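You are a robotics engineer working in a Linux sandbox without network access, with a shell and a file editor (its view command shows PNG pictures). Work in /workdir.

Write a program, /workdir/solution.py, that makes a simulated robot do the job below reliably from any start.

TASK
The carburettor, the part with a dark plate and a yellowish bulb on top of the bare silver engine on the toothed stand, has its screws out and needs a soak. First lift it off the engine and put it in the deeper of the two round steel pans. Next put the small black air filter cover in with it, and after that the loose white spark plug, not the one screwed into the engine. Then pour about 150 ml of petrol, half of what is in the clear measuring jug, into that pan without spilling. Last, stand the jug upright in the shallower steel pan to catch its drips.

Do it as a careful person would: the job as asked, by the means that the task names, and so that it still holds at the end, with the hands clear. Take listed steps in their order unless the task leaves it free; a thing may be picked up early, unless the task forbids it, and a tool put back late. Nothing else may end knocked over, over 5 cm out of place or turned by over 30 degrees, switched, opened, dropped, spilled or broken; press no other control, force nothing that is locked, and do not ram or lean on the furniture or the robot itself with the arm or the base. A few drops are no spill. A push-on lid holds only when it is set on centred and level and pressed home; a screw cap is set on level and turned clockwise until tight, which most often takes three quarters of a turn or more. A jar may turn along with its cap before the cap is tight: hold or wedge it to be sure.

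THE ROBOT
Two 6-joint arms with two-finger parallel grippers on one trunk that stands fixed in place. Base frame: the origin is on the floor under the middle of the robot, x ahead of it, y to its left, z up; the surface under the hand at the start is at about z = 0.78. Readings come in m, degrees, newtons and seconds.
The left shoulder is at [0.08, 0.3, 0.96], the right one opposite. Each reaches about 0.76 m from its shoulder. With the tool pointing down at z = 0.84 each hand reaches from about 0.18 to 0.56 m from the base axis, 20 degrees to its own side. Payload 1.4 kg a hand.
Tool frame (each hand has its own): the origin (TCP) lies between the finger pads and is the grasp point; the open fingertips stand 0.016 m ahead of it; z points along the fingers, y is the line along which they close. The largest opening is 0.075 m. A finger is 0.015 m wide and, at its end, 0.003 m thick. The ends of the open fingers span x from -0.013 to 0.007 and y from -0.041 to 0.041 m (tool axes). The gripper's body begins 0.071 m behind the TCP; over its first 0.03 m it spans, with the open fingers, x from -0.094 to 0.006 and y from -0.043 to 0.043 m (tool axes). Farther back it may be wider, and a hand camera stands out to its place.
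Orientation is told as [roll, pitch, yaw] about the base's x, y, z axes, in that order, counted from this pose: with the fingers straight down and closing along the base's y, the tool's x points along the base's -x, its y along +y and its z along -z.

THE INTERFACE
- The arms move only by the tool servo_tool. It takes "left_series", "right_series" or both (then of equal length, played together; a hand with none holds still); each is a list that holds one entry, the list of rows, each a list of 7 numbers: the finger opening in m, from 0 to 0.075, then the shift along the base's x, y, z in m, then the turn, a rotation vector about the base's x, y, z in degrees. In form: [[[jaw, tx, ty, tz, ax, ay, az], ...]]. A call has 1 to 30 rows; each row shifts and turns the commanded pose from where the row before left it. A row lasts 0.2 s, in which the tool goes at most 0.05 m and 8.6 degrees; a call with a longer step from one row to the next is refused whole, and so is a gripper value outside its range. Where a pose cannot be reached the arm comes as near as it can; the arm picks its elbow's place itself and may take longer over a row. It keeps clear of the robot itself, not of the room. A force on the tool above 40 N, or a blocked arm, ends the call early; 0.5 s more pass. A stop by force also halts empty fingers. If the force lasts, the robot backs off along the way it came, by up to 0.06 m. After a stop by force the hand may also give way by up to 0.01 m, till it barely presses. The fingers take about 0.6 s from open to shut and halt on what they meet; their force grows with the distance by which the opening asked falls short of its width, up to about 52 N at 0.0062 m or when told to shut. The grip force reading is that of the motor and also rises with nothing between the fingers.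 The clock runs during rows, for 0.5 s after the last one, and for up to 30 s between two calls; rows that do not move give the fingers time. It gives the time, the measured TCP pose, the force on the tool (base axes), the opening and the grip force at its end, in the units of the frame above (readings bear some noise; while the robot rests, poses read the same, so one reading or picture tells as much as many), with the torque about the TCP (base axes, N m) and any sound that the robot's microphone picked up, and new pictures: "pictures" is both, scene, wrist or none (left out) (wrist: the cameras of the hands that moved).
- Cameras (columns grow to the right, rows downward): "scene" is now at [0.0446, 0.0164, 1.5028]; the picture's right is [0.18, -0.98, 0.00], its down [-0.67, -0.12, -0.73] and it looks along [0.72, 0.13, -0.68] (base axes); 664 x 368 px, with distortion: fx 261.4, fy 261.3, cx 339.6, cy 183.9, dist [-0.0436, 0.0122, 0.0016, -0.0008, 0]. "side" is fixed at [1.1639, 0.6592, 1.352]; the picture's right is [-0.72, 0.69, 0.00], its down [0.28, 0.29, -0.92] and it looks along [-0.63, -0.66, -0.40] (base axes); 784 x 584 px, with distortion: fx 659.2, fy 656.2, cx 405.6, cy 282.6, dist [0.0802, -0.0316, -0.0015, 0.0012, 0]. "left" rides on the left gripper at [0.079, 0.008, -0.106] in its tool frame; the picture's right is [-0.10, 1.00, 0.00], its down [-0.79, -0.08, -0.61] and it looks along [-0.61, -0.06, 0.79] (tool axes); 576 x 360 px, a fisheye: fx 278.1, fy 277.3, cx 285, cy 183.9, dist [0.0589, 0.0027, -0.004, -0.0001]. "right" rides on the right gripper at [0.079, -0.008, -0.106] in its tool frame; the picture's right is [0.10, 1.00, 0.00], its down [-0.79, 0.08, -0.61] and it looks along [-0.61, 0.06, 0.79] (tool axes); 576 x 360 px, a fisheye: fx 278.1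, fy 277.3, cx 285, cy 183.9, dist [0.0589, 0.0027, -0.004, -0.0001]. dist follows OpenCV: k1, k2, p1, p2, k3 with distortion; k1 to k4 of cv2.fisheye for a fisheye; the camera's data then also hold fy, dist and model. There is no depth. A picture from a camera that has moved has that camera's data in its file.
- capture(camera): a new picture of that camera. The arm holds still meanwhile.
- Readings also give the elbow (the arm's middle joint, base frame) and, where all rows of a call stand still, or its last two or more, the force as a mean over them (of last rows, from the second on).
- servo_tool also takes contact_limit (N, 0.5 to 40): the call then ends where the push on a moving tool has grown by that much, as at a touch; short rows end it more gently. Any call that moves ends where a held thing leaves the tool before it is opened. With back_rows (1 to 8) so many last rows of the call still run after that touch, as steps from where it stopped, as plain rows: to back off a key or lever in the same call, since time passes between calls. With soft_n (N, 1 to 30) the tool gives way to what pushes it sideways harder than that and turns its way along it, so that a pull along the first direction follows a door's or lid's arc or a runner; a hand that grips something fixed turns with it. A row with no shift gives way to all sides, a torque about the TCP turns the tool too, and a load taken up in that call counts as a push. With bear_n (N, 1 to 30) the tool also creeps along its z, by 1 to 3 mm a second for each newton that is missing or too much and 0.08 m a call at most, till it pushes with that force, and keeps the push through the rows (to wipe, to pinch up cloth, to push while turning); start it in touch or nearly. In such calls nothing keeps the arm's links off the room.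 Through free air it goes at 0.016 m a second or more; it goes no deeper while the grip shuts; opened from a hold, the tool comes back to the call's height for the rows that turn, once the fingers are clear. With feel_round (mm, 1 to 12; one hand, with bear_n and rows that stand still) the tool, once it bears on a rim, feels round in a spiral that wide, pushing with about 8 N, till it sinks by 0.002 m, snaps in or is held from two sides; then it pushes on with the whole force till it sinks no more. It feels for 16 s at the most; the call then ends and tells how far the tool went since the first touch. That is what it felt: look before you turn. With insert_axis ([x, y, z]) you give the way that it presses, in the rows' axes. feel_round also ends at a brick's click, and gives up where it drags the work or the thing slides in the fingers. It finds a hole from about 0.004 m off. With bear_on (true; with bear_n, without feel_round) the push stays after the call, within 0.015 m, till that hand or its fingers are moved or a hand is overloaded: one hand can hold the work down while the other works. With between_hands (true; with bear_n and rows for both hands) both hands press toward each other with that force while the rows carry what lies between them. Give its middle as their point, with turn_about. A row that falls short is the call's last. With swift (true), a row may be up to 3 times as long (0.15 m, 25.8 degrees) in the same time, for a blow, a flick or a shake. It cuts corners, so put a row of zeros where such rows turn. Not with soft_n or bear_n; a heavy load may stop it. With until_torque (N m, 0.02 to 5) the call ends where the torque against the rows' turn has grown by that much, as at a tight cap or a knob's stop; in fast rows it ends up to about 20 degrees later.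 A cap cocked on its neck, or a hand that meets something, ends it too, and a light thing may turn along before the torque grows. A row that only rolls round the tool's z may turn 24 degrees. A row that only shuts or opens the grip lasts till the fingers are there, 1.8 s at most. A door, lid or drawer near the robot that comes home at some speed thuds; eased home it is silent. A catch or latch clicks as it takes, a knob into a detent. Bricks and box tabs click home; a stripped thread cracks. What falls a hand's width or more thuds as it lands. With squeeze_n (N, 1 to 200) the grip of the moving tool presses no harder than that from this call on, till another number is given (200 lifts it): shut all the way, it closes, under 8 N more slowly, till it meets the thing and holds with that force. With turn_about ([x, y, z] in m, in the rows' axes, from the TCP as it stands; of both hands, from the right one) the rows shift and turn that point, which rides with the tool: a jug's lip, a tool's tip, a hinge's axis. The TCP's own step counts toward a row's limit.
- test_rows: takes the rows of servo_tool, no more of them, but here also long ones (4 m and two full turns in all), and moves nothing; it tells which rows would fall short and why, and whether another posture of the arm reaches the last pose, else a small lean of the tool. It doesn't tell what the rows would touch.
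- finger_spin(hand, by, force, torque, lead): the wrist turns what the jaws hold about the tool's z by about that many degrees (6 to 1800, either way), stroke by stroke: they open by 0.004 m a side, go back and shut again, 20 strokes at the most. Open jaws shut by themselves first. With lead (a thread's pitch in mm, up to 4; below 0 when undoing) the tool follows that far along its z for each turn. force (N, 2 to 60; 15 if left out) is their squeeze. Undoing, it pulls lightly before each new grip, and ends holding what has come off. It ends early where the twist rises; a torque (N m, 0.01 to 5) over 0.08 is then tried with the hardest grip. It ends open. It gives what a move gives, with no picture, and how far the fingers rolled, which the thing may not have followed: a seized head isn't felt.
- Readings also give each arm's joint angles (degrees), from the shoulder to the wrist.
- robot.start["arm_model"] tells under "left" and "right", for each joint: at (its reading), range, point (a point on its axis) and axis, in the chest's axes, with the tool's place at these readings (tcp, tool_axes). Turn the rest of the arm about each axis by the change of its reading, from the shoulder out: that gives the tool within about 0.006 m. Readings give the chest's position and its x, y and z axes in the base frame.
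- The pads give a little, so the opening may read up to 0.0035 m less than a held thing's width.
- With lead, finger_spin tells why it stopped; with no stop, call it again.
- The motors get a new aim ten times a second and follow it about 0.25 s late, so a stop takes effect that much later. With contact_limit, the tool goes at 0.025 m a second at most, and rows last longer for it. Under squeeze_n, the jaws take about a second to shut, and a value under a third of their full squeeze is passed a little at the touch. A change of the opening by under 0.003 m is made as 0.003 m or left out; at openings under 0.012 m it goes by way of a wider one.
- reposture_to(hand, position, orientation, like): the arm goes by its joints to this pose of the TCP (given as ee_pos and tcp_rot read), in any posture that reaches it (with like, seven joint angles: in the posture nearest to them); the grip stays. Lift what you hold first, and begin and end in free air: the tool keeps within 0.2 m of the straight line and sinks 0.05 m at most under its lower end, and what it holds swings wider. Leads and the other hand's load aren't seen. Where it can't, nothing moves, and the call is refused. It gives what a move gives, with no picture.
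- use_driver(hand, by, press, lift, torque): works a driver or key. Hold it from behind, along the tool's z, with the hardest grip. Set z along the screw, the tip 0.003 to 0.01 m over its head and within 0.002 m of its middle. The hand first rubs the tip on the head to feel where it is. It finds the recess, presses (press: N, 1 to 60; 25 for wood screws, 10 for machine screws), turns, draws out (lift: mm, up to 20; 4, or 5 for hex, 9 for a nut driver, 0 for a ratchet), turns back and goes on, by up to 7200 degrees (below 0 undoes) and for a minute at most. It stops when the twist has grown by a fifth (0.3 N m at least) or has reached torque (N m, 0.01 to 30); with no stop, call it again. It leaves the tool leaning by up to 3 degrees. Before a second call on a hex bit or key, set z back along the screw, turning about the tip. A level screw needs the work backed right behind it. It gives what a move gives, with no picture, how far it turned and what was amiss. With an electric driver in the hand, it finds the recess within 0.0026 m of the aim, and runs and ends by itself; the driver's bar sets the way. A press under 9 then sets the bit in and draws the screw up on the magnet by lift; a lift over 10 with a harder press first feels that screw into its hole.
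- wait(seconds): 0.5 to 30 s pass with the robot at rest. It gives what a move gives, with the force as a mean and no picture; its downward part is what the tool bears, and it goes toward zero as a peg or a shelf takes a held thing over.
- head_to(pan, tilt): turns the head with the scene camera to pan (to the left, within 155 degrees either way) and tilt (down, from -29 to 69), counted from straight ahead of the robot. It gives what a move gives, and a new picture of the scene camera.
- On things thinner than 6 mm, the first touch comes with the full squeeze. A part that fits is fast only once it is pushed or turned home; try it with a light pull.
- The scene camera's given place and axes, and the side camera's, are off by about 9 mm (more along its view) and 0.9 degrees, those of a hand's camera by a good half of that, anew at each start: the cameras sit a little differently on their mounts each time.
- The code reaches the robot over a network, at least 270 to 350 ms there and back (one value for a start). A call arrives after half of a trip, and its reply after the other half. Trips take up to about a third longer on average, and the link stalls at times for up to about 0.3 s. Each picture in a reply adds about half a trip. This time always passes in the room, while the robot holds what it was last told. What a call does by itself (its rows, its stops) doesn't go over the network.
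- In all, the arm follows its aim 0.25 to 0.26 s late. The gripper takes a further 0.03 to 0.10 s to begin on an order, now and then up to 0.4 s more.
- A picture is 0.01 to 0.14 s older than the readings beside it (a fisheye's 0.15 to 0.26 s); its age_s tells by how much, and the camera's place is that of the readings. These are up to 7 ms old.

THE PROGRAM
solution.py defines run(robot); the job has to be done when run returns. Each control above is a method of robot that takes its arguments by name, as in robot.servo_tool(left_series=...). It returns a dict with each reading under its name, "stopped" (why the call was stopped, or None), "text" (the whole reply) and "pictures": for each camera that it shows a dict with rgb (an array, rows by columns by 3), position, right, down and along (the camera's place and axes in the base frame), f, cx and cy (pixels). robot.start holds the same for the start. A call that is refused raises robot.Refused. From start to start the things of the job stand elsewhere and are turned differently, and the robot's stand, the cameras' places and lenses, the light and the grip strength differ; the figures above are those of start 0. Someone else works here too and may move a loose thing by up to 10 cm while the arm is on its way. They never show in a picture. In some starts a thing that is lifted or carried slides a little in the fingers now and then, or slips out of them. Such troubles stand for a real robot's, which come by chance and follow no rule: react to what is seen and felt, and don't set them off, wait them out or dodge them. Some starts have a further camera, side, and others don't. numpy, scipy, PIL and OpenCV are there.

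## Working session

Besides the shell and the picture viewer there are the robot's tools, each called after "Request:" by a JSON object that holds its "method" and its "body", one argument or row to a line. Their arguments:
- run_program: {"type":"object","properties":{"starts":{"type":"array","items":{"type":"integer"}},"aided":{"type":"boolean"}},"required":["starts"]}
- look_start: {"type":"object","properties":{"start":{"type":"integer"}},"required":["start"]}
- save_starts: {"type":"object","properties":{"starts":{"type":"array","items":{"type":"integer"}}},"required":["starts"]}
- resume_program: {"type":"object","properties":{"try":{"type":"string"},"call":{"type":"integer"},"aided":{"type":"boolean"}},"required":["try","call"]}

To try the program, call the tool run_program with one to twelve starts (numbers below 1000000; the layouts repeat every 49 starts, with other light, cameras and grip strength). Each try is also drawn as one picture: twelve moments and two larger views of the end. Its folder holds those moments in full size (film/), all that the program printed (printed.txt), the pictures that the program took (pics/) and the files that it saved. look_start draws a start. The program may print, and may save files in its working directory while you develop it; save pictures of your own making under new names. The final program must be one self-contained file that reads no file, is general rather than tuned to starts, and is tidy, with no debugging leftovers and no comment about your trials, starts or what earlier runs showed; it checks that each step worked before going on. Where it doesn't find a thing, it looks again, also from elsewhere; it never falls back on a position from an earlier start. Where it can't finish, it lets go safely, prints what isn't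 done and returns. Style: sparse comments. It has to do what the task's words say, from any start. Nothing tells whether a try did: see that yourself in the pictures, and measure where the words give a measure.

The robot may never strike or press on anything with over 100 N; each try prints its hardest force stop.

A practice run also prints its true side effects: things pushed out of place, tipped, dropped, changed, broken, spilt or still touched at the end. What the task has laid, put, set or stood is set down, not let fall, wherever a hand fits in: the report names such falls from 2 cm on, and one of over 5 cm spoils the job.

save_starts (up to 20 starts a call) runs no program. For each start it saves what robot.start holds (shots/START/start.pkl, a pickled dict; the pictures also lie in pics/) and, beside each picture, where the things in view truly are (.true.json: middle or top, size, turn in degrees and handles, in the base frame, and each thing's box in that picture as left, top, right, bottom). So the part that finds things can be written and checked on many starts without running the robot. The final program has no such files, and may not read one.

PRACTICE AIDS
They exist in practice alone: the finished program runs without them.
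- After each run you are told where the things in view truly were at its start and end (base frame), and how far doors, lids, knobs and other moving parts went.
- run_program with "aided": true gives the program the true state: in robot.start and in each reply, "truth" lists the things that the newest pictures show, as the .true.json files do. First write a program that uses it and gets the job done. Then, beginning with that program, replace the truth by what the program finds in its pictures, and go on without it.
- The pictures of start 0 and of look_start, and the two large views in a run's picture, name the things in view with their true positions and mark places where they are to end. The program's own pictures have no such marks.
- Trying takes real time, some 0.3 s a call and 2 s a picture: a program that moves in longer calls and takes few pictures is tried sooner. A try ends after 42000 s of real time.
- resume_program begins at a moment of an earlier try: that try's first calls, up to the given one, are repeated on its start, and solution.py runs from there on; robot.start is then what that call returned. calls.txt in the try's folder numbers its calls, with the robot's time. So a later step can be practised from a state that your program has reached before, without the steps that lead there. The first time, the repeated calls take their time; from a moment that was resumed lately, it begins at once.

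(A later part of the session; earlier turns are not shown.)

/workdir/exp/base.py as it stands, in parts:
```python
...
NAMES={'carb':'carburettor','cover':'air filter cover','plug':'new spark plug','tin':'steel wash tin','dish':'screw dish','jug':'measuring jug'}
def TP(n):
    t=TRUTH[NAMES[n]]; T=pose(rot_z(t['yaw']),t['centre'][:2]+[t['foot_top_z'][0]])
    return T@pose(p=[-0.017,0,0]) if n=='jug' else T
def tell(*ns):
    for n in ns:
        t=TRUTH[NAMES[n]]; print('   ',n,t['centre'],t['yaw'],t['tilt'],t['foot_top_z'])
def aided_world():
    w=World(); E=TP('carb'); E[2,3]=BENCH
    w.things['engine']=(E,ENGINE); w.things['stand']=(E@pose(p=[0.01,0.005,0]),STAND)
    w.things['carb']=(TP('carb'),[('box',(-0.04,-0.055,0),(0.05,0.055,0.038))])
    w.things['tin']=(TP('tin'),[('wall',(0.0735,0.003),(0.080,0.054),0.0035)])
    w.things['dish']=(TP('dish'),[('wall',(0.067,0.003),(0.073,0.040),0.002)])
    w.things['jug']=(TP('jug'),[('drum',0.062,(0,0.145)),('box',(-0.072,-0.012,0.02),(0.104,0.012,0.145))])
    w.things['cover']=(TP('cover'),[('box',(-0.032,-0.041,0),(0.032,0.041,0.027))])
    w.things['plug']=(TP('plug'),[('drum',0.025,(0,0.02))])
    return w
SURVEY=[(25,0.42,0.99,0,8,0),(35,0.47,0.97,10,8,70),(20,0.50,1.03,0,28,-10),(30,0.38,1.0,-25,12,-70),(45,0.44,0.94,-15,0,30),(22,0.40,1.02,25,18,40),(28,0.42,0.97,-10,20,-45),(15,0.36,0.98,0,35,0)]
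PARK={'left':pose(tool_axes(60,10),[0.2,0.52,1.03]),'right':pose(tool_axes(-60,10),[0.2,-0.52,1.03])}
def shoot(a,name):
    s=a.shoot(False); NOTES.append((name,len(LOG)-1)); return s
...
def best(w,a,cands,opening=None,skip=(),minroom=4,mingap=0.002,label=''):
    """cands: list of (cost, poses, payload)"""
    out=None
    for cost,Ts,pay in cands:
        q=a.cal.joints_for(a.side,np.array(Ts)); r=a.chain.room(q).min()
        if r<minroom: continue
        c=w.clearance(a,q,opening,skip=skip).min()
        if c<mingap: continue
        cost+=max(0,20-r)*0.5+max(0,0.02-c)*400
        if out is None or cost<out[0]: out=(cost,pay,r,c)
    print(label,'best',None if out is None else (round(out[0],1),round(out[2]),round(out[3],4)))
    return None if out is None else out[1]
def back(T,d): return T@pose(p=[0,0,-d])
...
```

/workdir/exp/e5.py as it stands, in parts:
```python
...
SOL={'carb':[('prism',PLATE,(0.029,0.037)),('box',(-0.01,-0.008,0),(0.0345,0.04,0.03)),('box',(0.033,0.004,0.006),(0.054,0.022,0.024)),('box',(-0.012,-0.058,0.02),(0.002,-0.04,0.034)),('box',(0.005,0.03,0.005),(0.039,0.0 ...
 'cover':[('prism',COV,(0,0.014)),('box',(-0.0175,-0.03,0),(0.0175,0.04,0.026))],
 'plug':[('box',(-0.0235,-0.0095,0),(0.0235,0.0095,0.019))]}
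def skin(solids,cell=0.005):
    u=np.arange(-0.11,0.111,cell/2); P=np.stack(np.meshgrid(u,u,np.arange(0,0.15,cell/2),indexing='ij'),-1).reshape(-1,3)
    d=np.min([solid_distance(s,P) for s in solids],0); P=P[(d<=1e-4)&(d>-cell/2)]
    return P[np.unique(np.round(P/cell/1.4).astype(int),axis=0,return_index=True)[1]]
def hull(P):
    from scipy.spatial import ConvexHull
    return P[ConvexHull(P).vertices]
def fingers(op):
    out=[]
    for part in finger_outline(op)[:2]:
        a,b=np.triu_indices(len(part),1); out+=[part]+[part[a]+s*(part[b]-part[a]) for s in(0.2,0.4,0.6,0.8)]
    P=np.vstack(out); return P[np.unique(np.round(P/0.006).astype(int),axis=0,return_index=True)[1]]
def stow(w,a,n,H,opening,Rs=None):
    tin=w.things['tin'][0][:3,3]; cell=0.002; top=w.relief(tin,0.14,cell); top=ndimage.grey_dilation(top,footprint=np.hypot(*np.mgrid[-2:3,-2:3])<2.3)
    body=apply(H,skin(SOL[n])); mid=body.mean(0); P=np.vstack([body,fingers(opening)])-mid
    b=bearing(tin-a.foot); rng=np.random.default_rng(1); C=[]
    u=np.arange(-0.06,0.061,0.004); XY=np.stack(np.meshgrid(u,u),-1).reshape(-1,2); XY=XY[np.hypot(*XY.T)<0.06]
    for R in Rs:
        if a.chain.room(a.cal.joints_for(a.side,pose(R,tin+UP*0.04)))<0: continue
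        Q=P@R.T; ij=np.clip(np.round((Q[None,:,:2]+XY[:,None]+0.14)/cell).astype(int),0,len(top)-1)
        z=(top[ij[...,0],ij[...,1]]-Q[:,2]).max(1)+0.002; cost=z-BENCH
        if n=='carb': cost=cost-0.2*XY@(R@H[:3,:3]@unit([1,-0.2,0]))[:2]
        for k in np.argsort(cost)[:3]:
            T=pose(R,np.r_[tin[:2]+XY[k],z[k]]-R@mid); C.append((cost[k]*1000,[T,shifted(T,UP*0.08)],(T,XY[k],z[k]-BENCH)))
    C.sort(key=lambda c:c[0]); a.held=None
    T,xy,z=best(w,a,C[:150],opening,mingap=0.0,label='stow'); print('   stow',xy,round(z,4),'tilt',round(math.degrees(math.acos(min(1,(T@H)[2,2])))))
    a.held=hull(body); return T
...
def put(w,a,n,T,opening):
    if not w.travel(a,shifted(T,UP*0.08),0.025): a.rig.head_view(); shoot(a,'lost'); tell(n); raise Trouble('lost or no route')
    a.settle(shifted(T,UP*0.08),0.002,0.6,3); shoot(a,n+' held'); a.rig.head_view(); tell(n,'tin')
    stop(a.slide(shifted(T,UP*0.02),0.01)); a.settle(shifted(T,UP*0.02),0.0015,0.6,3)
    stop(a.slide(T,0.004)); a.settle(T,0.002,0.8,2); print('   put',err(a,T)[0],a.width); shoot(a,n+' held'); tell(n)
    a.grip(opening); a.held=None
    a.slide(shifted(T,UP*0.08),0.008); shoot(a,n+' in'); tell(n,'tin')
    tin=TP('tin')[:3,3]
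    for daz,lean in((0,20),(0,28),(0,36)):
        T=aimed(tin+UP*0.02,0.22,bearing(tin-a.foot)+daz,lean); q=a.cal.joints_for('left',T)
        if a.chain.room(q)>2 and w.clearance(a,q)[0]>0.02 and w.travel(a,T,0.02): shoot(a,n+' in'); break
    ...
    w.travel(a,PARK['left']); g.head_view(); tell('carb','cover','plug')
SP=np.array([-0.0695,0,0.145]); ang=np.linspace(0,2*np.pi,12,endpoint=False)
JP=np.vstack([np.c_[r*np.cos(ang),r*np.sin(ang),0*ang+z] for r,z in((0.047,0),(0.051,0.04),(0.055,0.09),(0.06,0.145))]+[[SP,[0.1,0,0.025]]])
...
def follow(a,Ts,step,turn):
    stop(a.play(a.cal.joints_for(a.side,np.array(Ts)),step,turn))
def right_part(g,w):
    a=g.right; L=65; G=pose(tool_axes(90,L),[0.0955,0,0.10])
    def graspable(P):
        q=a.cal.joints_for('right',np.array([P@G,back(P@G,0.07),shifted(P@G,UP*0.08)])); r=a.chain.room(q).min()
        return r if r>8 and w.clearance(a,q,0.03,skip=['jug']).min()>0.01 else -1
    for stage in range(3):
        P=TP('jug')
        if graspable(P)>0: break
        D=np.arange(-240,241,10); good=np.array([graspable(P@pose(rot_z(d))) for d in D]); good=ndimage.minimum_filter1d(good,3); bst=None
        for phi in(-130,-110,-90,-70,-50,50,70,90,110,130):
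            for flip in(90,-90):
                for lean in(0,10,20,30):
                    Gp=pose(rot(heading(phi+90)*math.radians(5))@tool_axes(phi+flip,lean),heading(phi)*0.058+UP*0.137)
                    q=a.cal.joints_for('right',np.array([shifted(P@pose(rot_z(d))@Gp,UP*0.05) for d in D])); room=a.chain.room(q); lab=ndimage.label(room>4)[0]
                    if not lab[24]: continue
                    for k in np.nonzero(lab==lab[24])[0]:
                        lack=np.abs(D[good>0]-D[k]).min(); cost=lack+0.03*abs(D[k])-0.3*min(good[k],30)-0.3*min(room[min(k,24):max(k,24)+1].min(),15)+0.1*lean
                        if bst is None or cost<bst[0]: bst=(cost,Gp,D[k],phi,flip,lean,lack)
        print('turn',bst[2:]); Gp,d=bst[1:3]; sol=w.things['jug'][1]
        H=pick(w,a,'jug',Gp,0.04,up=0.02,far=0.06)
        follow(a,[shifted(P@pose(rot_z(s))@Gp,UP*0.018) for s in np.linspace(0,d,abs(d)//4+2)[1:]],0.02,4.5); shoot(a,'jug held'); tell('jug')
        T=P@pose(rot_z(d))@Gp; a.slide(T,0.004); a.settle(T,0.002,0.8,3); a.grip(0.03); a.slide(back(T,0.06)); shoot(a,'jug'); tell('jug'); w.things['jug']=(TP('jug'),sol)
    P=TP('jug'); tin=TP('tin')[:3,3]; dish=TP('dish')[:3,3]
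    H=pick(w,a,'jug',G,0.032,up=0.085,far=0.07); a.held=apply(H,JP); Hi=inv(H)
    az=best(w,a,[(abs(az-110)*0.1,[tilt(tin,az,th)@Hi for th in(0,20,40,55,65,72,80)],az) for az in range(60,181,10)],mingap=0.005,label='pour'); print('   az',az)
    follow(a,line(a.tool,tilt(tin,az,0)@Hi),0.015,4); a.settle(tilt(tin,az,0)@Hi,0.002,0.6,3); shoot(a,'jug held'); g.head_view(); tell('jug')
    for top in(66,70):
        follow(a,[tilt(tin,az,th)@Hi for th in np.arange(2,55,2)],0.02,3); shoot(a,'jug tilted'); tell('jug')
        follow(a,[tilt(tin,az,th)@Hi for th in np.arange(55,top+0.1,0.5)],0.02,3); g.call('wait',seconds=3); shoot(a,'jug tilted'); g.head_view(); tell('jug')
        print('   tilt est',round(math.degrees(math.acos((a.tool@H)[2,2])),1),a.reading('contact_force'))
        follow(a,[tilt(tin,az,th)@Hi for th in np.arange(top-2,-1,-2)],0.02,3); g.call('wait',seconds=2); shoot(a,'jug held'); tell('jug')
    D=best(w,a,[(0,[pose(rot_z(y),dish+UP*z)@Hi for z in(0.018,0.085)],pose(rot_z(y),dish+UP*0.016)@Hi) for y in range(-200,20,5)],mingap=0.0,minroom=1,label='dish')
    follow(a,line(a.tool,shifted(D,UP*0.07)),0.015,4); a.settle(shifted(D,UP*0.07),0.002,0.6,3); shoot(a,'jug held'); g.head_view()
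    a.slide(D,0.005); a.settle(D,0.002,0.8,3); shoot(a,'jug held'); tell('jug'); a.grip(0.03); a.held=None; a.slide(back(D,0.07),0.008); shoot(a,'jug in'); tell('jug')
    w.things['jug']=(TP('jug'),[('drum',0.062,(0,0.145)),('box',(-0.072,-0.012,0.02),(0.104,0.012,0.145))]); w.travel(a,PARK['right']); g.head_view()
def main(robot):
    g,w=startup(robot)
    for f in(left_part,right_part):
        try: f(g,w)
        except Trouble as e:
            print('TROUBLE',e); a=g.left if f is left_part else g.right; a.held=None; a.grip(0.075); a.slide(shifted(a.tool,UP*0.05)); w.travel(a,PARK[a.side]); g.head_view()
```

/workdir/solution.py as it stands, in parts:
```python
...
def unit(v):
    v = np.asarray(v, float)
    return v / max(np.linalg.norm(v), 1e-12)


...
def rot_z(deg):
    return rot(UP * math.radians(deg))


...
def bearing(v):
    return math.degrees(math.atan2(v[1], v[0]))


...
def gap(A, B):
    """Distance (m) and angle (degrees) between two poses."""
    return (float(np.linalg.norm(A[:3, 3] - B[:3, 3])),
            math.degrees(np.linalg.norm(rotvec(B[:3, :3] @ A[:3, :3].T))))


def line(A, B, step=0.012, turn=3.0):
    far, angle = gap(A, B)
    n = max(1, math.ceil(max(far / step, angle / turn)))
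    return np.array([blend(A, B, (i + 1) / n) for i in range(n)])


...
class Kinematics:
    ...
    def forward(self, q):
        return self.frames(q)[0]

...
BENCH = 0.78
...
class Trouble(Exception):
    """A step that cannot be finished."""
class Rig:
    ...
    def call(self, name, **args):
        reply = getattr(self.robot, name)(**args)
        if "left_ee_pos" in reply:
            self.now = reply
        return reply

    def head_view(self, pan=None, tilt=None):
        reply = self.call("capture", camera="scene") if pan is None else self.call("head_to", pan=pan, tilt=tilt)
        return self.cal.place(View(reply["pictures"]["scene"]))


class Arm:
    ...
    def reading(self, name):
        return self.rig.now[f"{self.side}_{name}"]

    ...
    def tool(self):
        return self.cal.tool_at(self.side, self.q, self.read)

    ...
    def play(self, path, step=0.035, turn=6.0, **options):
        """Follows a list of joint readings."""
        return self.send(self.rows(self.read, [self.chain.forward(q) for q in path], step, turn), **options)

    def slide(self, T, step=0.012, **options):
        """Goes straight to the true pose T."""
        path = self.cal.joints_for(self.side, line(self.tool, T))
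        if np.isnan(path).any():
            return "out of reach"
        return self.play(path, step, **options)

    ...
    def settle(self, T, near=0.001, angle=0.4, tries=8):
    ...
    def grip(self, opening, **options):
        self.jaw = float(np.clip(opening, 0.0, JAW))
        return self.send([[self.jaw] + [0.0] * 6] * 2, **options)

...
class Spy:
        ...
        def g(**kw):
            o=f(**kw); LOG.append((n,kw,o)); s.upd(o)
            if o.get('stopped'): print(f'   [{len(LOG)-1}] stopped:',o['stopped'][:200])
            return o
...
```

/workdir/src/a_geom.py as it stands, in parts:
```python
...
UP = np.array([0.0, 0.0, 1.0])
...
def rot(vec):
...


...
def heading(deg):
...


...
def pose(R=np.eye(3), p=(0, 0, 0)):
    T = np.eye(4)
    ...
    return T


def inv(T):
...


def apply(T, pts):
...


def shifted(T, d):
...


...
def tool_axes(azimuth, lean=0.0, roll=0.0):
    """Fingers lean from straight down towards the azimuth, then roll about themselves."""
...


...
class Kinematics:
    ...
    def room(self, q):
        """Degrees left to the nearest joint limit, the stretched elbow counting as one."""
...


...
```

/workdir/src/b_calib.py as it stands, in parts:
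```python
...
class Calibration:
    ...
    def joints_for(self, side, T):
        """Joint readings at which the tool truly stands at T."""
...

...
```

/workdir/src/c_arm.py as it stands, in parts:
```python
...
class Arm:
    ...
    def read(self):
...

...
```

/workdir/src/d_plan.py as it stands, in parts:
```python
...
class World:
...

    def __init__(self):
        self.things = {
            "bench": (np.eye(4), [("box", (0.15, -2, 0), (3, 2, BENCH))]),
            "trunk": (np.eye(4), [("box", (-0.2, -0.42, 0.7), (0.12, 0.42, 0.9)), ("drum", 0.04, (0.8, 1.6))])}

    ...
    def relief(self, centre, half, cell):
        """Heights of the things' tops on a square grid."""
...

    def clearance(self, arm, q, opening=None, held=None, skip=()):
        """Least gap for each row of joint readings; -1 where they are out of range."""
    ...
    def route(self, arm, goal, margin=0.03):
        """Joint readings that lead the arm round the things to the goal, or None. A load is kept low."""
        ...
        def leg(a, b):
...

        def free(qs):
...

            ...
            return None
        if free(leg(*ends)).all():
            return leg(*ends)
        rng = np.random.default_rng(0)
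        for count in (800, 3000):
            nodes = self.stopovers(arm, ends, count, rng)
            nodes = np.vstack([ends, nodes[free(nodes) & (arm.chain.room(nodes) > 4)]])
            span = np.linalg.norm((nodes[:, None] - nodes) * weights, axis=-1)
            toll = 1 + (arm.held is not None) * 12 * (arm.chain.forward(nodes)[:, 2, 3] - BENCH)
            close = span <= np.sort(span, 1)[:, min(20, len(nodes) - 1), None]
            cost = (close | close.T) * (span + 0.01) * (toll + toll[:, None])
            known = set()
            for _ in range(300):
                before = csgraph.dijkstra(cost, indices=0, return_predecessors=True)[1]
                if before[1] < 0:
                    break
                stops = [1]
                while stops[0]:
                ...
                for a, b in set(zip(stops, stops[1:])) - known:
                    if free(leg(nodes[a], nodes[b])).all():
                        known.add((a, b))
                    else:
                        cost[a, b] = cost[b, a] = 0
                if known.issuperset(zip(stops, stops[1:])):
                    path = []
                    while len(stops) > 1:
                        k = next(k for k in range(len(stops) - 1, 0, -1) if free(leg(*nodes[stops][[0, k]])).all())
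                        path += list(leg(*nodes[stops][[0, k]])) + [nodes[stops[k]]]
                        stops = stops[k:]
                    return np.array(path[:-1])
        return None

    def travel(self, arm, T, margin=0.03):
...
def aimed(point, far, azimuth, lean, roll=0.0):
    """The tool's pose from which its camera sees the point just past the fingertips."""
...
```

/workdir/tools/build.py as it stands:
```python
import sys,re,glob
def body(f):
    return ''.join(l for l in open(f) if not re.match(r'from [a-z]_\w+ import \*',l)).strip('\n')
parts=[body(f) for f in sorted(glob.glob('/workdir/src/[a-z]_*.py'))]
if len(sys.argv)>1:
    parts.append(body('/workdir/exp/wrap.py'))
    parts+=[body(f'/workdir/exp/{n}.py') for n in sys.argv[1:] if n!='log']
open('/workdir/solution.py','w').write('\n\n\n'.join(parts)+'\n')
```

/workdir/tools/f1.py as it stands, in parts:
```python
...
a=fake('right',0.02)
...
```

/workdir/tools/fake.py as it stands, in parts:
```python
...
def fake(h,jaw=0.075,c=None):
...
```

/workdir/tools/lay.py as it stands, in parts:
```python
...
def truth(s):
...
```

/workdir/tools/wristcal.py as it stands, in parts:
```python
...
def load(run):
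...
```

```bash
cd /workdir && cat > tools/p4.py <<'EOF'
from fake import *
TRUTH={}
exec(open('exp/base.py').read()); exec(open('exp/e5.py').read())
for s in [0,8,11,18,12,21]:
    TRUTH.update(truth(s)); w=aided_world(); a=fake('left',0.04); P=TP('cover'); del w.things['carb']
    print(s,P[:3,3],TRUTH['air filter cover']['yaw'],apply(inv(TP('carb')),P[:3,3]))
    for tl in(0,5,10):
      for dy in (0,12,25):
        ok=[]
        for L in range(0,56,5):
          for flip in(0,180):
            for t in {tl,-tl}:
              for d in {dy,-dy}:
                R=rot(heading(90+d)*math.radians(t))@tool_axes(flip+90+d,L)
                G=pose(R,np.array([0,0,0.005])-R@[0.004,0,0.016])
                q=a.cal.joints_for('left',np.array([P@G,back(P@G,0.05),shifted(P@G,UP*0.03)]))
                r=a.chain.room(q).min()
                if r>2:
                    c=w.clearance(a,q,0.075,skip=['cover','bench']).min(); ok.append((min(r/1000*1.5,c),L,flip,round(r),round(c,3)))
        ok.sort(reverse=True); print('  tilt',tl,'yaw',dy,[o[1:] for o in ok[:3]])
EOF
python3 tools/p4.py | sed 's/np.float64//g'
```

```text
0 [0.556 0.428 0.78 ] 12.0 [-0.2046 -0.1506 -0.251 ]
  tilt 0 yaw 0 [(0, 180, 4, (0.028)), (5, 180, 4, (0.04)), (15, 0, 4, (0.013))]
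  tilt 0 yaw 12 [(30, 180, 13, (0.088)), (25, 180, 13, (0.079)), (35, 180, 12, (0.097))]
  tilt 0 yaw 25 [(50, 180, 37, (0.116)), (45, 180, 36, (0.107)), (40, 180, 34, (0.098))]
  tilt 5 yaw 0 [(5, 180, 22, (0.039)), (5, 0, 22, (0.037)), (10, 180, 21, (0.047))]
  tilt 5 yaw 12 [(25, 180, 26, (0.075)), (30, 180, 26, (0.084)), (20, 180, 26, (0.067))]
  tilt 5 yaw 25 [(35, 180, 42, (0.084)), (40, 180, 41, (0.093)), (30, 180, 40, (0.077))]
  tilt 10 yaw 0 [(0, 0, 33, (0.048)), (5, 180, 29, (0.04)), (10, 180, 26, (0.046))]
  tilt 10 yaw 12 [(15, 180, 37, (0.057)), (20, 180, 34, (0.064)), (10, 180, 35, (0.051))]
  tilt 10 yaw 25 [(30, 180, 45, (0.071)), (35, 180, 43, (0.079)), (25, 180, 47, (0.064))]
8 [0.55  0.378 0.78 ] -173.0 [-0.1889 -0.0859 -0.251 ]
  tilt 0 yaw 0 [(25, 0, 6, (0.018)), (20, 0, 9, (0.009)), (30, 0, 2, (0.029))]
  tilt 0 yaw 12 [(30, 0, 19, (0.029)), (35, 0, 18, (0.04)), (40, 0, 17, (0.051))]
  tilt 0 yaw 25 [(50, 0, 37, (0.065)), (45, 0, 39, (0.055)), (55, 0, 33, (0.073))]
  tilt 5 yaw 0 [(30, 0, 15, (0.026)), (35, 0, 12, (0.034)), (25, 0, 18, (0.016))]
  tilt 5 yaw 12 [(35, 0, 27, (0.041)), (40, 0, 24, (0.051)), (45, 0, 20, (0.06))]
  tilt 5 yaw 25 [(45, 0, 39, (0.06)), (50, 0, 37, (0.067)), (55, 0, 34, (0.072))]
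  tilt 10 yaw 0 [(30, 0, 15, (0.02)), (35, 0, 11, (0.029)), (25, 0, 18, (0.013))]
  tilt 10 yaw 12 [(35, 0, 27, (0.037)), (40, 0, 24, (0.046)), (45, 0, 20, (0.055))]
  tilt 10 yaw 25 [(50, 0, 37, (0.06)), (45, 0, 40, (0.052)), (55, 0, 34, (0.068))]
11 [0.518 0.405 0.78 ] 162.0 [-0.1927 -0.1276 -0.251 ]
  tilt 0 yaw 0 [(0, 180, 14, (0.035)), (5, 180, 20, (0.019)), (10, 180, 26, (0.005))]
  tilt 0 yaw 12 [(5, 180, 20, (0.025)), (5, 180, 20, (0.025)), (0, 180, 16, (0.037))]
  tilt 0 yaw 25 [(25, 180, 54, (0.039)), (30, 180, 62, (0.039)), (10, 180, 30, (0.037))]
  tilt 5 yaw 0 [(0, 180, 24, (0.036)), (5, 180, 30, (0.022)), (5, 180, 9, (0.022))]
  tilt 5 yaw 12 [(5, 180, 29, (0.036)), (0, 180, 27, (0.033)), (0, 180, 20, (0.044))]
  tilt 5 yaw 25 [(30, 180, 67, (0.051)), (10, 180, 36, (0.049)), (25, 180, 59, (0.046))]
  tilt 10 yaw 0 [(0, 180, 33, (0.039)), (5, 180, 39, (0.028)), (10, 180, 44, (0.016))]
  tilt 10 yaw 12 [(5, 180, 36, (0.043)), (0, 180, 28, (0.052)), (10, 180, 43, (0.036))]
  tilt 10 yaw 25 [(10, 180, 41, (0.059)), (15, 180, 49, (0.055)), (25, 180, 65, (0.054))]
18 [0.485 0.343 0.78 ] 132.0 [-0.1516 -0.0781 -0.251 ]
  tilt 0 yaw 0 [(20, 180, 51, (-0.002)), (25, 180, 58, (-0.007)), (15, 180, 44, (-0.007))]
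  tilt 0 yaw 12 [(5, 180, 30, (0.003)), (0, 180, 21, (-0.001)), (15, 180, 46, (-0.001))]
  tilt 0 yaw 25 [(0, 180, 20, (-0.002)), (15, 180, 48, (-0.003)), (50, 180, 31, (-0.005))]
  tilt 5 yaw 0 [(20, 180, 56, (0.003)), (15, 180, 49, (0.002)), (0, 180, 27, (0.002))]
  tilt 5 yaw 12 [(0, 180, 24, (0.008)), (5, 180, 33, (0.007)), (15, 180, 50, (0.003))]
  tilt 5 yaw 25 [(0, 180, 22, (0.008)), (10, 180, 40, (0.003)), (5, 180, 31, (0.003))]
  tilt 10 yaw 0 [(0, 180, 32, (0.012)), (20, 180, 62, (0.012)), (10, 180, 47, (0.01))]
  tilt 10 yaw 12 [(5, 180, 37, (0.012)), (0, 180, 28, (0.011)), (15, 180, 53, (0.01))]
  tilt 10 yaw 25 [(0, 180, 23, (0.01)), (10, 180, 42, (0.007)), (45, 180, 34, (0.006))]
12 [0.45  0.338 0.78 ] -102.0 [-0.0988 -0.1449 -0.251 ]
  tilt 0 yaw 0 [(50, 0, 25, (0.027)), (55, 0, 20, (0.022)), (45, 0, 31, (0.02))]
  tilt 0 yaw 12 [(45, 0, 36, (0.029)), (50, 0, 31, (0.025)), (55, 0, 16, (0.025))]
  tilt 0 yaw 25 [(45, 0, 44, (0.031)), (40, 0, 48, (0.03)), (50, 0, 41, (0.028))]
  tilt 5 yaw 0 [(50, 0, 27, (0.031)), (55, 0, 22, (0.027)), (45, 0, 33, (0.024))]
  tilt 5 yaw 12 [(45, 0, 40, (0.031)), (50, 0, 35, (0.03)), (55, 0, 30, (0.026))]
  tilt 5 yaw 25 [(45, 0, 48, (0.036)), (50, 0, 43, (0.034)), (55, 0, 38, (0.031))]
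  tilt 10 yaw 0 [(50, 0, 30, (0.035)), (55, 0, 24, (0.031)), (45, 0, 36, (0.031))]
  tilt 10 yaw 12 [(50, 0, 38, (0.036)), (45, 0, 44, (0.035)), (55, 0, 33, (0.031))]
  tilt 10 yaw 25 [(45, 0, 45, (0.04)), (50, 0, 40, (0.038)), (55, 0, 36, (0.036))]
21 [0.611 0.338 0.78 ] 51.0 [-0.2034 -0.0826 -0.251 ]
  tilt 0 yaw 0 [(55, 180, 44, (0.057)), (50, 180, 49, (0.047)), (45, 180, 51, (0.036))]
  tilt 0 yaw 12 [(50, 180, 42, (0.057)), (55, 180, 37, (0.067)), (45, 180, 39, (0.047))]
  tilt 0 yaw 25 [(55, 180, 59, (0.035)), (55, 180, 23, (0.078)), (50, 180, 21, (0.068))]
  tilt 5 yaw 0 [(55, 180, 42, (0.058)), (55, 180, 47, (0.058)), (50, 180, 46, (0.048))]
  tilt 5 yaw 12 [(50, 180, 44, (0.059)), (55, 180, 39, (0.069)), (50, 180, 36, (0.056))]
  tilt 5 yaw 25 [(55, 180, 34, (0.081)), (50, 180, 34, (0.072)), (45, 180, 31, (0.062))]
  tilt 10 yaw 0 [(55, 180, 50, (0.06)), (55, 180, 39, (0.061)), (50, 180, 43, (0.051))]
  tilt 10 yaw 12 [(50, 180, 46, (0.063)), (55, 180, 41, (0.072)), (55, 180, 47, (0.054))]
  tilt 10 yaw 25 [(45, 180, 40, (0.066)), (50, 180, 39, (0.077)), (40, 180, 39, (0.055))]
```

```bash
cd /workdir && python3 - <<'EOF'
import json
print(json.dumps([t for t in json.load(open('shots/9/pics/000_scene.true.json'))['things'] if t['name'] in('new spark plug','carburettor','air filter cover','measuring jug','throttle lever')]))
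EOF
tail -25 runs/009_start9/printed.txt | cut -c1-200; python3 - <<'EOF'
import sys; sys.path.insert(0,'/workdir/tools')
from lay import truth
import numpy as np
for s in range(40):
    if s==22: continue
    T=truth(s); p=T['new spark plug']; c=T['carburettor']
    print(s,p['yaw'],np.round(np.subtract(p['centre'],c['centre']),3),c['yaw'],end=' | ')
EOF
```

```text
[{"name": "carburettor", "centre": [0.512, 0.174, 1.049], "size": [0.069, 0.089, 0.037], "yaw": -125.0, "tilt": 0, "foot_top_z": [1.031, 1.068], "box": [236, 96, 281, 123]}, {"name": "air filter cover", "centre": [0.393, 0.407, 0.793], "size": [0.064, 0.082, 0.027], "yaw": 39.0, "tilt": 0, "foot_top_z": [0.78, 0.807], "box": [188, 204, 215, 222]}, {"name": "new spark plug", "centre": [0.35, 0.284, 0.789], "size": [0.019, 0.022, 0.047], "yaw": -90.0, "tilt": 90, "foot_top_z": [0.78, 0.799], "box": [234, 214, 246, 221]}, {"name": "measuring jug", "centre": [0.516, -0.391, 0.852], "size": [0.173, 0.12, 0.145], "yaw": 116.0, "tilt": 0, "foot_top_z": [0.78, 0.925], "handles": [[0.481, -0.318, 0.86]], "box": [434, 126, 492, 180]}, {"name": "throttle lever", "centre": [0.531, 0.138, 1.046], "moves": "turns", "axis": [-0.82, 0.57, 0.0], "pivot": [0.54, 0.143, 1.046], "now": -0.0, "shut_open": [0.0, 60.0]}]
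   width 0.0032 50.3
    jug [0.515, -0.388, 0.854] 123.0 1 [0.779, 0.929]
   width 0.0059 expected [ 0.5112 -0.4034  0.7897]
    jug [0.503, -0.41, 0.859] -138.0 2 [0.784, 0.933]
    jug [0.511, -0.411, 0.852] -138.0 0 [0.78, 0.925]
jug at [ 0.6 -0.   0.1]
    jug [0.512, -0.415, 0.852] -132.0 0 [0.78, 0.925]
   width 0.0095 49.8
    jug [0.5, -0.412, 0.892] -134.0 9 [0.803, 0.981]
   width 0.0095 expected [ 0.4938 -0.3942  0.8243]
pour best (0.0, 24, np.float64(0.0226))
   az 110
    jug [0.463, -0.235, 0.928] -68.0 3 [0.851, 1.005]
    jug [0.462, -0.255, 0.948] -55.0 56 [0.83, 1.067]
    jug [0.476, -0.249, 0.97] -69.0 70 [0.864, 1.076]
   tilt est 67.7 [1.1, -1.6, 0.4]
    jug [0.464, -0.235, 0.936] -73.0 5 [0.856, 1.017]
    jug [0.467, -0.254, 0.948] -60.0 54 [0.831, 1.064]
    jug [0.472, -0.246, 0.964] -66.0 73 [0.86, 1.068]
   tilt est 71.0 [1.0, -0.8, -0.6]
    jug [0.464, -0.234, 0.933] -72.0 4 [0.853, 1.014]
dish best (np.float64(0.8), 37, np.float64(0.018))
    jug [0.733, -0.274, 0.87] -83.0 4 [0.792, 0.948]
    jug [0.73, -0.277, 0.866] -79.0 0 [0.794, 0.939]
cpu 24 calls 189
0 -90.0 [-0.162  0.11  -0.26 ] -125.0 | 1 -90.0 [-0.162  0.11  -0.26 ] -125.0 | 2 -90.0 [-0.162  0.11  -0.26 ] -125.0 | 3 -90.0 [-0.162  0.11  -0.26 ] -125.0 | 4 -90.0 [-0.162  0.11  -0.26 ] -125.0 | 5 -90.0 [-0.162  0.11  -0.26 ] -125.0 | 6 -90.0 [-0.162  0.11  -0.26 ] -125.0 | 7 -90.0 [-0.162  0.11  -0.26 ] -125.0 | 8 -90.0 [-0.162  0.11  -0.26 ] -125.0 | 9 -90.0 [-0.162  0.11  -0.26 ] -125.0 | 10 -90.0 [-0.162  0.11  -0.26 ] -125.0 | 11 -90.0 [-0.162  0.11  -0.26 ] -125.0 | 12 -90.0 [-0.162  0.11  -0.26 ] -125.0 | 13 -90.0 [-0.162  0.11  -0.26 ] -125.0 | 14 -90.0 [-0.162  0.11  -0.26 ] -125.0 | 15 -90.0 [-0.162  0.11  -0.26 ] -125.0 | 16 -90.0 [-0.162  0.11  -0.26 ] -125.0 | 17 -90.0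 [-0.162  0.11  -0.26 ] -125.0 | 18 -90.0 [-0.162  0.11  -0.26 ] -125.0 | 19 -90.0 [-0.162  0.11  -0.26 ] -125.0 | 20 -90.0 [-0.162  0.11  -0.26 ] -125.0 | 21 -90.0 [-0.162  0.11  -0.26 ] -125.0 | 23 -90.0 [-0.162  0.11  -0.26 ] -125.0 | 24 -90.0 [-0.162  0.11  -0.26 ] -125.0 | 25 -90.0 [-0.162  0.11  -0.26 ] -125.0 | 26 -90.0 [-0.162  0.11  -0.26 ] -125.0 | 27 -90.0 [-0.162  0.11  -0.26 ] -125.0 | 28 -90.0 [-0.162  0.11  -0.26 ] -125.0 | 29 -90.0 [-0.162  0.11  -0.26 ] -125.0 | 30 -90.0 [-0.162  0.11  -0.26 ] -125.0 | 31 -90.0 [-0.162  0.11  -0.26 ] -125.0 | 32 -90.0 [-0.162  0.11  -0.26 ] -125.0 | 33 -90.0 [-0.162  0.11  -0.26 ] -125.0 | 34 -90.0 [-0.162  0.11  -0.26 ] -125.0 | 35 -90.0 [-0.162  0.11  -0.26 ] -125.0 | 36 -90.0 [-0.162  0.11  -0.26 ] -125.0 | 37 -90.0 [-0.162  0.11  -0.26 ] -125.0 | 38 -90.0 [-0.162  0.11  -0.26 ] -125.0 | 39 -90.0 [-0.162  0.11  -0.26 ] -125.0 | 
```

```bash
cd /workdir && python3 - <<'EOF'
s=open('src/d_plan.py').read()
s=s.replace('''            toll = 1 + (arm.held is not None) * 12 * (arm.chain.forward(nodes)[:, 2, 3] - BENCH)
''','''            x, _, z = arm.chain.forward(nodes)[:, :3, 3].T
            toll = 1 + (arm.held is not None) * (12 * (z - BENCH) + 150 * np.maximum(self.edge + 0.03 - x, 0))
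''').replace('''    def __init__(self):
        self.things''','''    def __init__(self):
        self.edge = 0.15
        self.things''').replace('''                        k = next(k for k in range(len(stops) - 1, 0, -1) if free(leg(*nodes[stops][[0, k]])).all())
''','''                        k = max(k for k in range(1, len(stops)) if (k <= 2 or arm.held is None)
                                and free(leg(*nodes[stops][[0, k]])).all())
''')
open('src/d_plan.py','w').write(s)
s=open('exp/base.py').read()
s=s.replace("    return w\n","    w.edge=TP('carb')[0,3]-0.222\n    return w\n",1)
s=s.replace("def tell(*ns):\n    for n in ns:\n        t=TRUTH[NAMES[n]]; print('   ',n,t['centre'],t['yaw'],t['tilt'],t['foot_top_z'])","def tell(*ns):\n    print('   ',*[f\"{n} {t['centre']} {t['yaw']:.0f} {t['tilt']:.0f} {t['foot_top_z'][0]}\" for n in ns for t in [TRUTH[NAMES[n]]]])")
s=s.replace("    print(label,'best',None if out is None else (round(out[0],1),round(out[2]),round(out[3],4)))\n","    if out is None: print(label,'no best')\n")
open('exp/base.py','w').write(s)
e=open('exp/e5.py').read()
head=e[:e.index('def stow(')]; tail=e[e.index('SP=np.array'):]
mid='''def stow(w,a,n,H,opening):
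    tin=w.things['tin'][0][:3,3]; cell=0.002; top=w.relief(tin,0.14,cell); top=ndimage.grey_dilation(top,footprint=np.hypot(*np.mgrid[-3:4,-3:4])<3.2)
    body=apply(H,skin(SOL[n])); mid=body.mean(0); P=np.vstack([body,fingers(opening)])-mid; C=[]
    u=np.arange(-0.06,0.061,0.004); XY=np.stack(np.meshgrid(u,u),-1).reshape(-1,2); XY=XY[np.hypot(*XY.T)<0.06]
    tilts=[(0,0)] if n=='carb' else [(x,y) for x in(0,-12,12,-25,25,-40,40) for y in(0,-12,12,-25,25,-40,40)]
    Rs=[(np.hypot(*t),rot_z(yaw)@rot(np.radians(t+(0,)))@H[:3,:3].T) for yaw in range(0,360,10 if n=='carb' else 20) for t in tilts]
    room=a.chain.room(a.cal.joints_for(a.side,np.array([pose(R,tin+UP*0.05) for t,R in Rs])))
    for (t,R),r in zip(Rs,room):
        if r<3 or R[2,2]>-0.5: continue
        Q=P@R.T; ij=np.clip(np.round((Q[None,:,:2]+XY[:,None]+0.14)/cell).astype(int),0,len(top)-1)
        z=(top[ij[...,0],ij[...,1]]-Q[:,2]).max(1)+0.003; cost=z-BENCH+0.0002*t*(n=='cover')
        if n=='carb': cost=cost+0.2*np.linalg.norm(XY-(R@H[:3,:3]@[0.006,-0.003,0])[:2],axis=1)
        for k in np.argsort(cost)[:2]:
            T=pose(R,np.r_[tin[:2]+XY[k],z[k]]-R@mid); C.append((cost[k]*1000,[T,shifted(T,UP*0.07)],(T,XY[k],z[k]-BENCH)))
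    C.sort(key=lambda c:c[0]); a.held=None
    T,xy,z=best(w,a,C[:200],opening,mingap=0.0,label='stow'); print('   stow',xy,round(z,4),'tilt',round(math.degrees(math.acos(min(1,(T@H)[2,2])))))
    a.held=hull(body); return T
class Slip(Exception): pass
def stop(r):
    if r and 'left the tool' in r: raise Slip()
    if r: raise Trouble(r)
def go(w,a,T,m=0.025):
    p=w.route(a,a.cal.joints_for(a.side,T),m)
    stop('no route' if p is None else a.play(p))
def pick(w,a,n,G,opening,up=0.05,force=200,far=0.09):
    a.grip(opening)
    for k in range(3):
        T=TP(n); go(w,a,back(T@G,far),0.02); shoot(a,n)
        if gap(T,TP(n))[0]<0.005:
            stop(a.slide(back(T@G,0.04))); a.settle(back(T@G,0.04),0.0015,0.6,4); shoot(a,n)
            if gap(T,TP(n))[0]<0.005: break
        print('MOVED',n,'hand',(a.tool[:3,3]-T[:3,3]).round(3)); a.slide(back(T@G,far)); w.things[n]=(TP(n),w.things[n][1]); return None
    stop(a.slide(T@G,0.006)); a.settle(T@G,0.0015,0.7,6); shoot(a,n+' at')
    a.grip(0,squeeze_n=force); a.rig.call('wait',seconds=0.6); print(n,'width',a.width,'t',a.rig.now['time'])
    H=inv(a.tool)@T; del w.things[n]
    stop(a.slide(shifted(a.tool,UP*up),0.008)); shoot(a,n+' held'); inhand(a,n,H)
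    return H
def inhand(a,n,H):
    t=TRUTH[NAMES[n]]; c=apply(a.tool@H,[0.017*(n=='jug'),0,{'carb':0.018,'cover':0.013,'plug':0.009,'jug':0.072}[n]])
    print('    in hand: off',((np.array(t['centre'])-c)*1e3).round(0),'tilt',t['tilt'],'w',a.width)
def put(w,a,n,H,opening):
    for k in range(3):
        T=stow(w,a,n,H,opening); go(w,a,shifted(T,UP*0.07))
        a.settle(shifted(T,UP*0.07),0.002,0.6,3); shoot(a,n+' held'); a.rig.head_view(); inhand(a,n,H)
        D=TP('tin')@inv(w.things['tin'][0])
        if gap(TP('tin'),w.things['tin'][0])[0]<0.004: break
        print('MOVED tin')
        for m in ['tin']+list(SOL)[:list(SOL).index(n)]: w.things[m]=(D@w.things[m][0],w.things[m][1])
    stop(a.slide(shifted(T,UP*0.02),0.01)); a.settle(shifted(T,UP*0.02),0.0015,0.6,3)
    stop(a.slide(T,0.004)); a.settle(T,0.002,0.8,2)
    a.grip(opening); a.held=None; w.things[n]=(T@H,SOL[n])
    a.slide(shifted(T,UP*0.08),0.008); shoot(a,n+' in')
    tin=TP('tin')[:3,3]
    for daz,lean in((0,20),(0,28),(0,36)):
        T=aimed(tin+UP*0.02,0.22,bearing(tin-a.foot)+daz,lean); q=a.cal.joints_for('left',T)
        if a.chain.room(q)>2 and w.clearance(a,q)[0]>0.02 and w.travel(a,T,0.02): shoot(a,n+' in'); break
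    tell(n,'tin')
def grasp_for(w,a,n,op):
    P=TP(n); tin=TP('tin')[:3,3]; b=bearing(tin-a.foot); C=[]
    if n=='carb':
        for L in(35,40,45,50,55):
            G=pose(tool_axes(90,L),[-0.0085,-0.023,0.039])
            for az in np.arange(-50,51,10)+b:
                Q=pose(rot_z(az-90),tin+UP*0.007); C.append((abs(L-45)*0.3+abs(az-b)*0.05,[P@G,back(P@G,0.09),Q@G,shifted(Q@G,UP*0.09)],G))
        return best(w,a,C,op,skip=['carb','engine'],mingap=-0.003,label=n)
    for flip in(0,180):
        for L in range(0,46,5):
            for t in(0,-5,5,-9,9):
                for d in(0,-12,12):
                    az=d+(90 if n=='cover' else 0); R=rot(heading(az)*math.radians(t))@tool_axes(az+flip,L)
                    low=(np.array([[x,y,0.016] for x in(-0.002,0.007) for y in(-op/2,op/2)])@R.T)[:,2].min()
                    G=pose(R,np.r_[np.array((0,0.004) if n=='cover' else (0.004,0))-(R@[0.002,0,0.008])[:2],0.003-low])
                    C.append((abs(L-30)*0.15+abs(t)*0.6+abs(d)*0.4,[P@G,back(P@G,0.09),shifted(P@G,UP*0.04)],(G,L,t,d)))
    r=best(w,a,C,op,skip=[n,'bench'],mingap=0.002,label=n); print('   grasp',r and r[1:]); return r and r[0]
def left_part(g,w):
    a=g.left
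    for n in SOL: w.things[n]=(TP(n),SOL[n])
    w.things['tin'][1].append(('drum',0.072,(0,0.004)))
    for n,op,opin in(('carb',0.075,0.072),('cover',0.075,0.07),('plug',0.04,0.03)):
        for attempt in range(4):
            try:
                w.things[n]=(TP(n),SOL[n]); G=grasp_for(w,a,n,op)
                if G is None: break
                H=pick(w,a,n,G,op)
                if H is None: continue
                put(w,a,n,H,opin); break
            except Slip:
                print('SLIP',n,'t',g.now['time'],'tcp',a.tool[:3,3].round(3)); a.held=None; a.grip(0.075); g.call('wait',seconds=1); w.travel(a,PARK['left']); g.head_view(); tell(n)
                t=TRUTH[NAMES[n]]
                if abs(t['tilt']-90*(n=='plug'))>15 or t['centre'][2]<0.7: break
    w.travel(a,PARK['left']); g.head_view()
'''
tail=tail.replace("H=pick(w,a,'jug',Gp,0.04,up=0.02,far=0.06)\n","H=pick(w,a,'jug',Gp,0.04,up=0.02,far=0.06)\n        if H is None: continue\n").replace("for stage in range(3)","for stage in range(4)")
tail=tail.replace("H=pick(w,a,'jug',G,0.032,up=0.085,far=0.07); a.held","H=pick(w,a,'jug',G,0.032,up=0.085,far=0.07)\n    if H is None: return right_part(g,w)\n    a.held")
tail=tail.replace("[0.0955,0,0.10]","[0.0955,0,0.09]").replace("shoot(a,'jug tilted'); tell('jug')","shoot(a,'jug tilted')").replace("shoot(a,'jug held'); tell('jug')","shoot(a,'jug held')").replace("g.head_view(); tell('jug')\n    for top in(66,70)","g.head_view(); inhand(a,'jug',H)\n    if gap(TP('tin'),w.things['tin'][0])[0]>0.004: print('MOVED tin'); tin=TP('tin')[:3,3]\n    for top in(65,68)")
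tail=tail.replace("g.head_view(); tell('jug')\n        print('   tilt est',round(math.degrees(math.acos((a.tool@H)[2,2])),1),a.reading('contact_force'))","g.head_view()\n        print('   tilt est',round(math.degrees(math.acos((a.tool@H)[2,2])),1),TRUTH[NAMES['jug']]['tilt'])")
tail=tail.replace("    D=best(w,a,[(0,[pose(rot_z(y),dish+UP*z)@Hi for z in(0.018,0.085)],pose(rot_z(y),dish+UP*0.016)@Hi) for y in range(-200,20,5)],mingap=0.0,minroom=1,label='dish')\n    follow(a,line(a.tool,shifted(D,UP*0.07)),0.015,4); a.settle(shifted(D,UP*0.07),0.002,0.6,3); shoot(a,'jug held'); g.head_view()\n",
"""    for k in range(2):
        dish=TP('dish')[:3,3]; w.things['dish']=(TP('dish'),w.things['dish'][1]); o=unit((dish-a.foot)*[1,1,0])
        D=best(w,a,[(t,[shifted(D,UP*z) for z in(0.002,0.07)],D) for y in range(-200,20,5) for t in(0,5,10,14) for D in [pose(rot(np.cross(o,UP)*math.radians(t))@rot_z(y),dish+UP*(0.016+0.047*math.sin(math.radians(t)))-o*0.0008*t)@Hi]],mingap=-0.002,minroom=1,label='dish')
        follow(a,line(a.tool,shifted(D,UP*0.07)),0.015,4); a.settle(shifted(D,UP*0.07),0.002,0.6,3); shoot(a,'jug held'); g.head_view(); inhand(a,'jug',H)
        if np.linalg.norm(TP('dish')[:3,3]-dish)<0.004: break
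        print('MOVED dish')
""")
tail=tail.replace("except Trouble as e:\n            print('TROUBLE',e)","except (Trouble,Slip) as e:\n            print('TROUBLE',repr(e),g.now['time'])")
open('exp/e6.py','w').write(head+mid+tail)
EOF
python3 tools/build.py base e6 && python3 -c "import ast;ast.parse(open('solution.py').read())" && python3 tools/p3.py | awk '{print $1,$(NF-2),$(NF-1)}' | tr '\n' ';'
```

```text
0 None (30,;1 zmax=0.94 xmin=-0.04;2 zmax=0.91 xmin=-0.03;3 zmax=1.12 xmin=+0.08;4 zmax=1.00 xmin=-0.04;5 zmax=1.01 xmin=-0.03;6 zmax=0.91 xmin=-0.04;7 zmax=1.02 xmin=-0.03;8 None (20,;9 zmax=0.93 xmin=-0.04;10 zmax=0.93 xmin=-0.03;11 zmax=1.23 xmin=+0.06;12 zmax=0.92 xmin=-0.03;13 zmax=0.91 xmin=-0.03;14 zmax=0.93 xmin=-0.04;15 zmax=1.12 xmin=+0.07;16 zmax=1.01 xmin=-0.03;17 zmax=1.13 xmin=+0.11;18 None (25,;19 zmax=0.92 xmin=-0.02;20 zmax=1.25 xmin=+0.04;21 zmax=1.03 xmin=-0.02;23 zmax=1.00 xmin=-0.02;24 zmax=0.94 xmin=-0.02;25 zmax=1.02 xmin=-0.03;26 zmax=1.01 xmin=-0.04;27 zmax=0.90 xmin=-0.04;28 zmax=0.91 xmin=-0.03;29 zmax=0.91 xmin=-0.03;30 zmax=0.93 xmin=-0.02;31 zmax=0.90 xmin=-0.03;32 zmax=1.10 xmin=-0.04;33 zmax=1.01 xmin=-0.03;34 zmax=0.96 xmin=-0.03;35 zmax=0.93 xmin=-0.04;36 zmax=0.91 xmin=-0.03;37 zmax=0.90 xmin=-0.04;38 zmax=0.99 xmin=-0.03;39 zmax=1.12 xmin=+0.06;
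```

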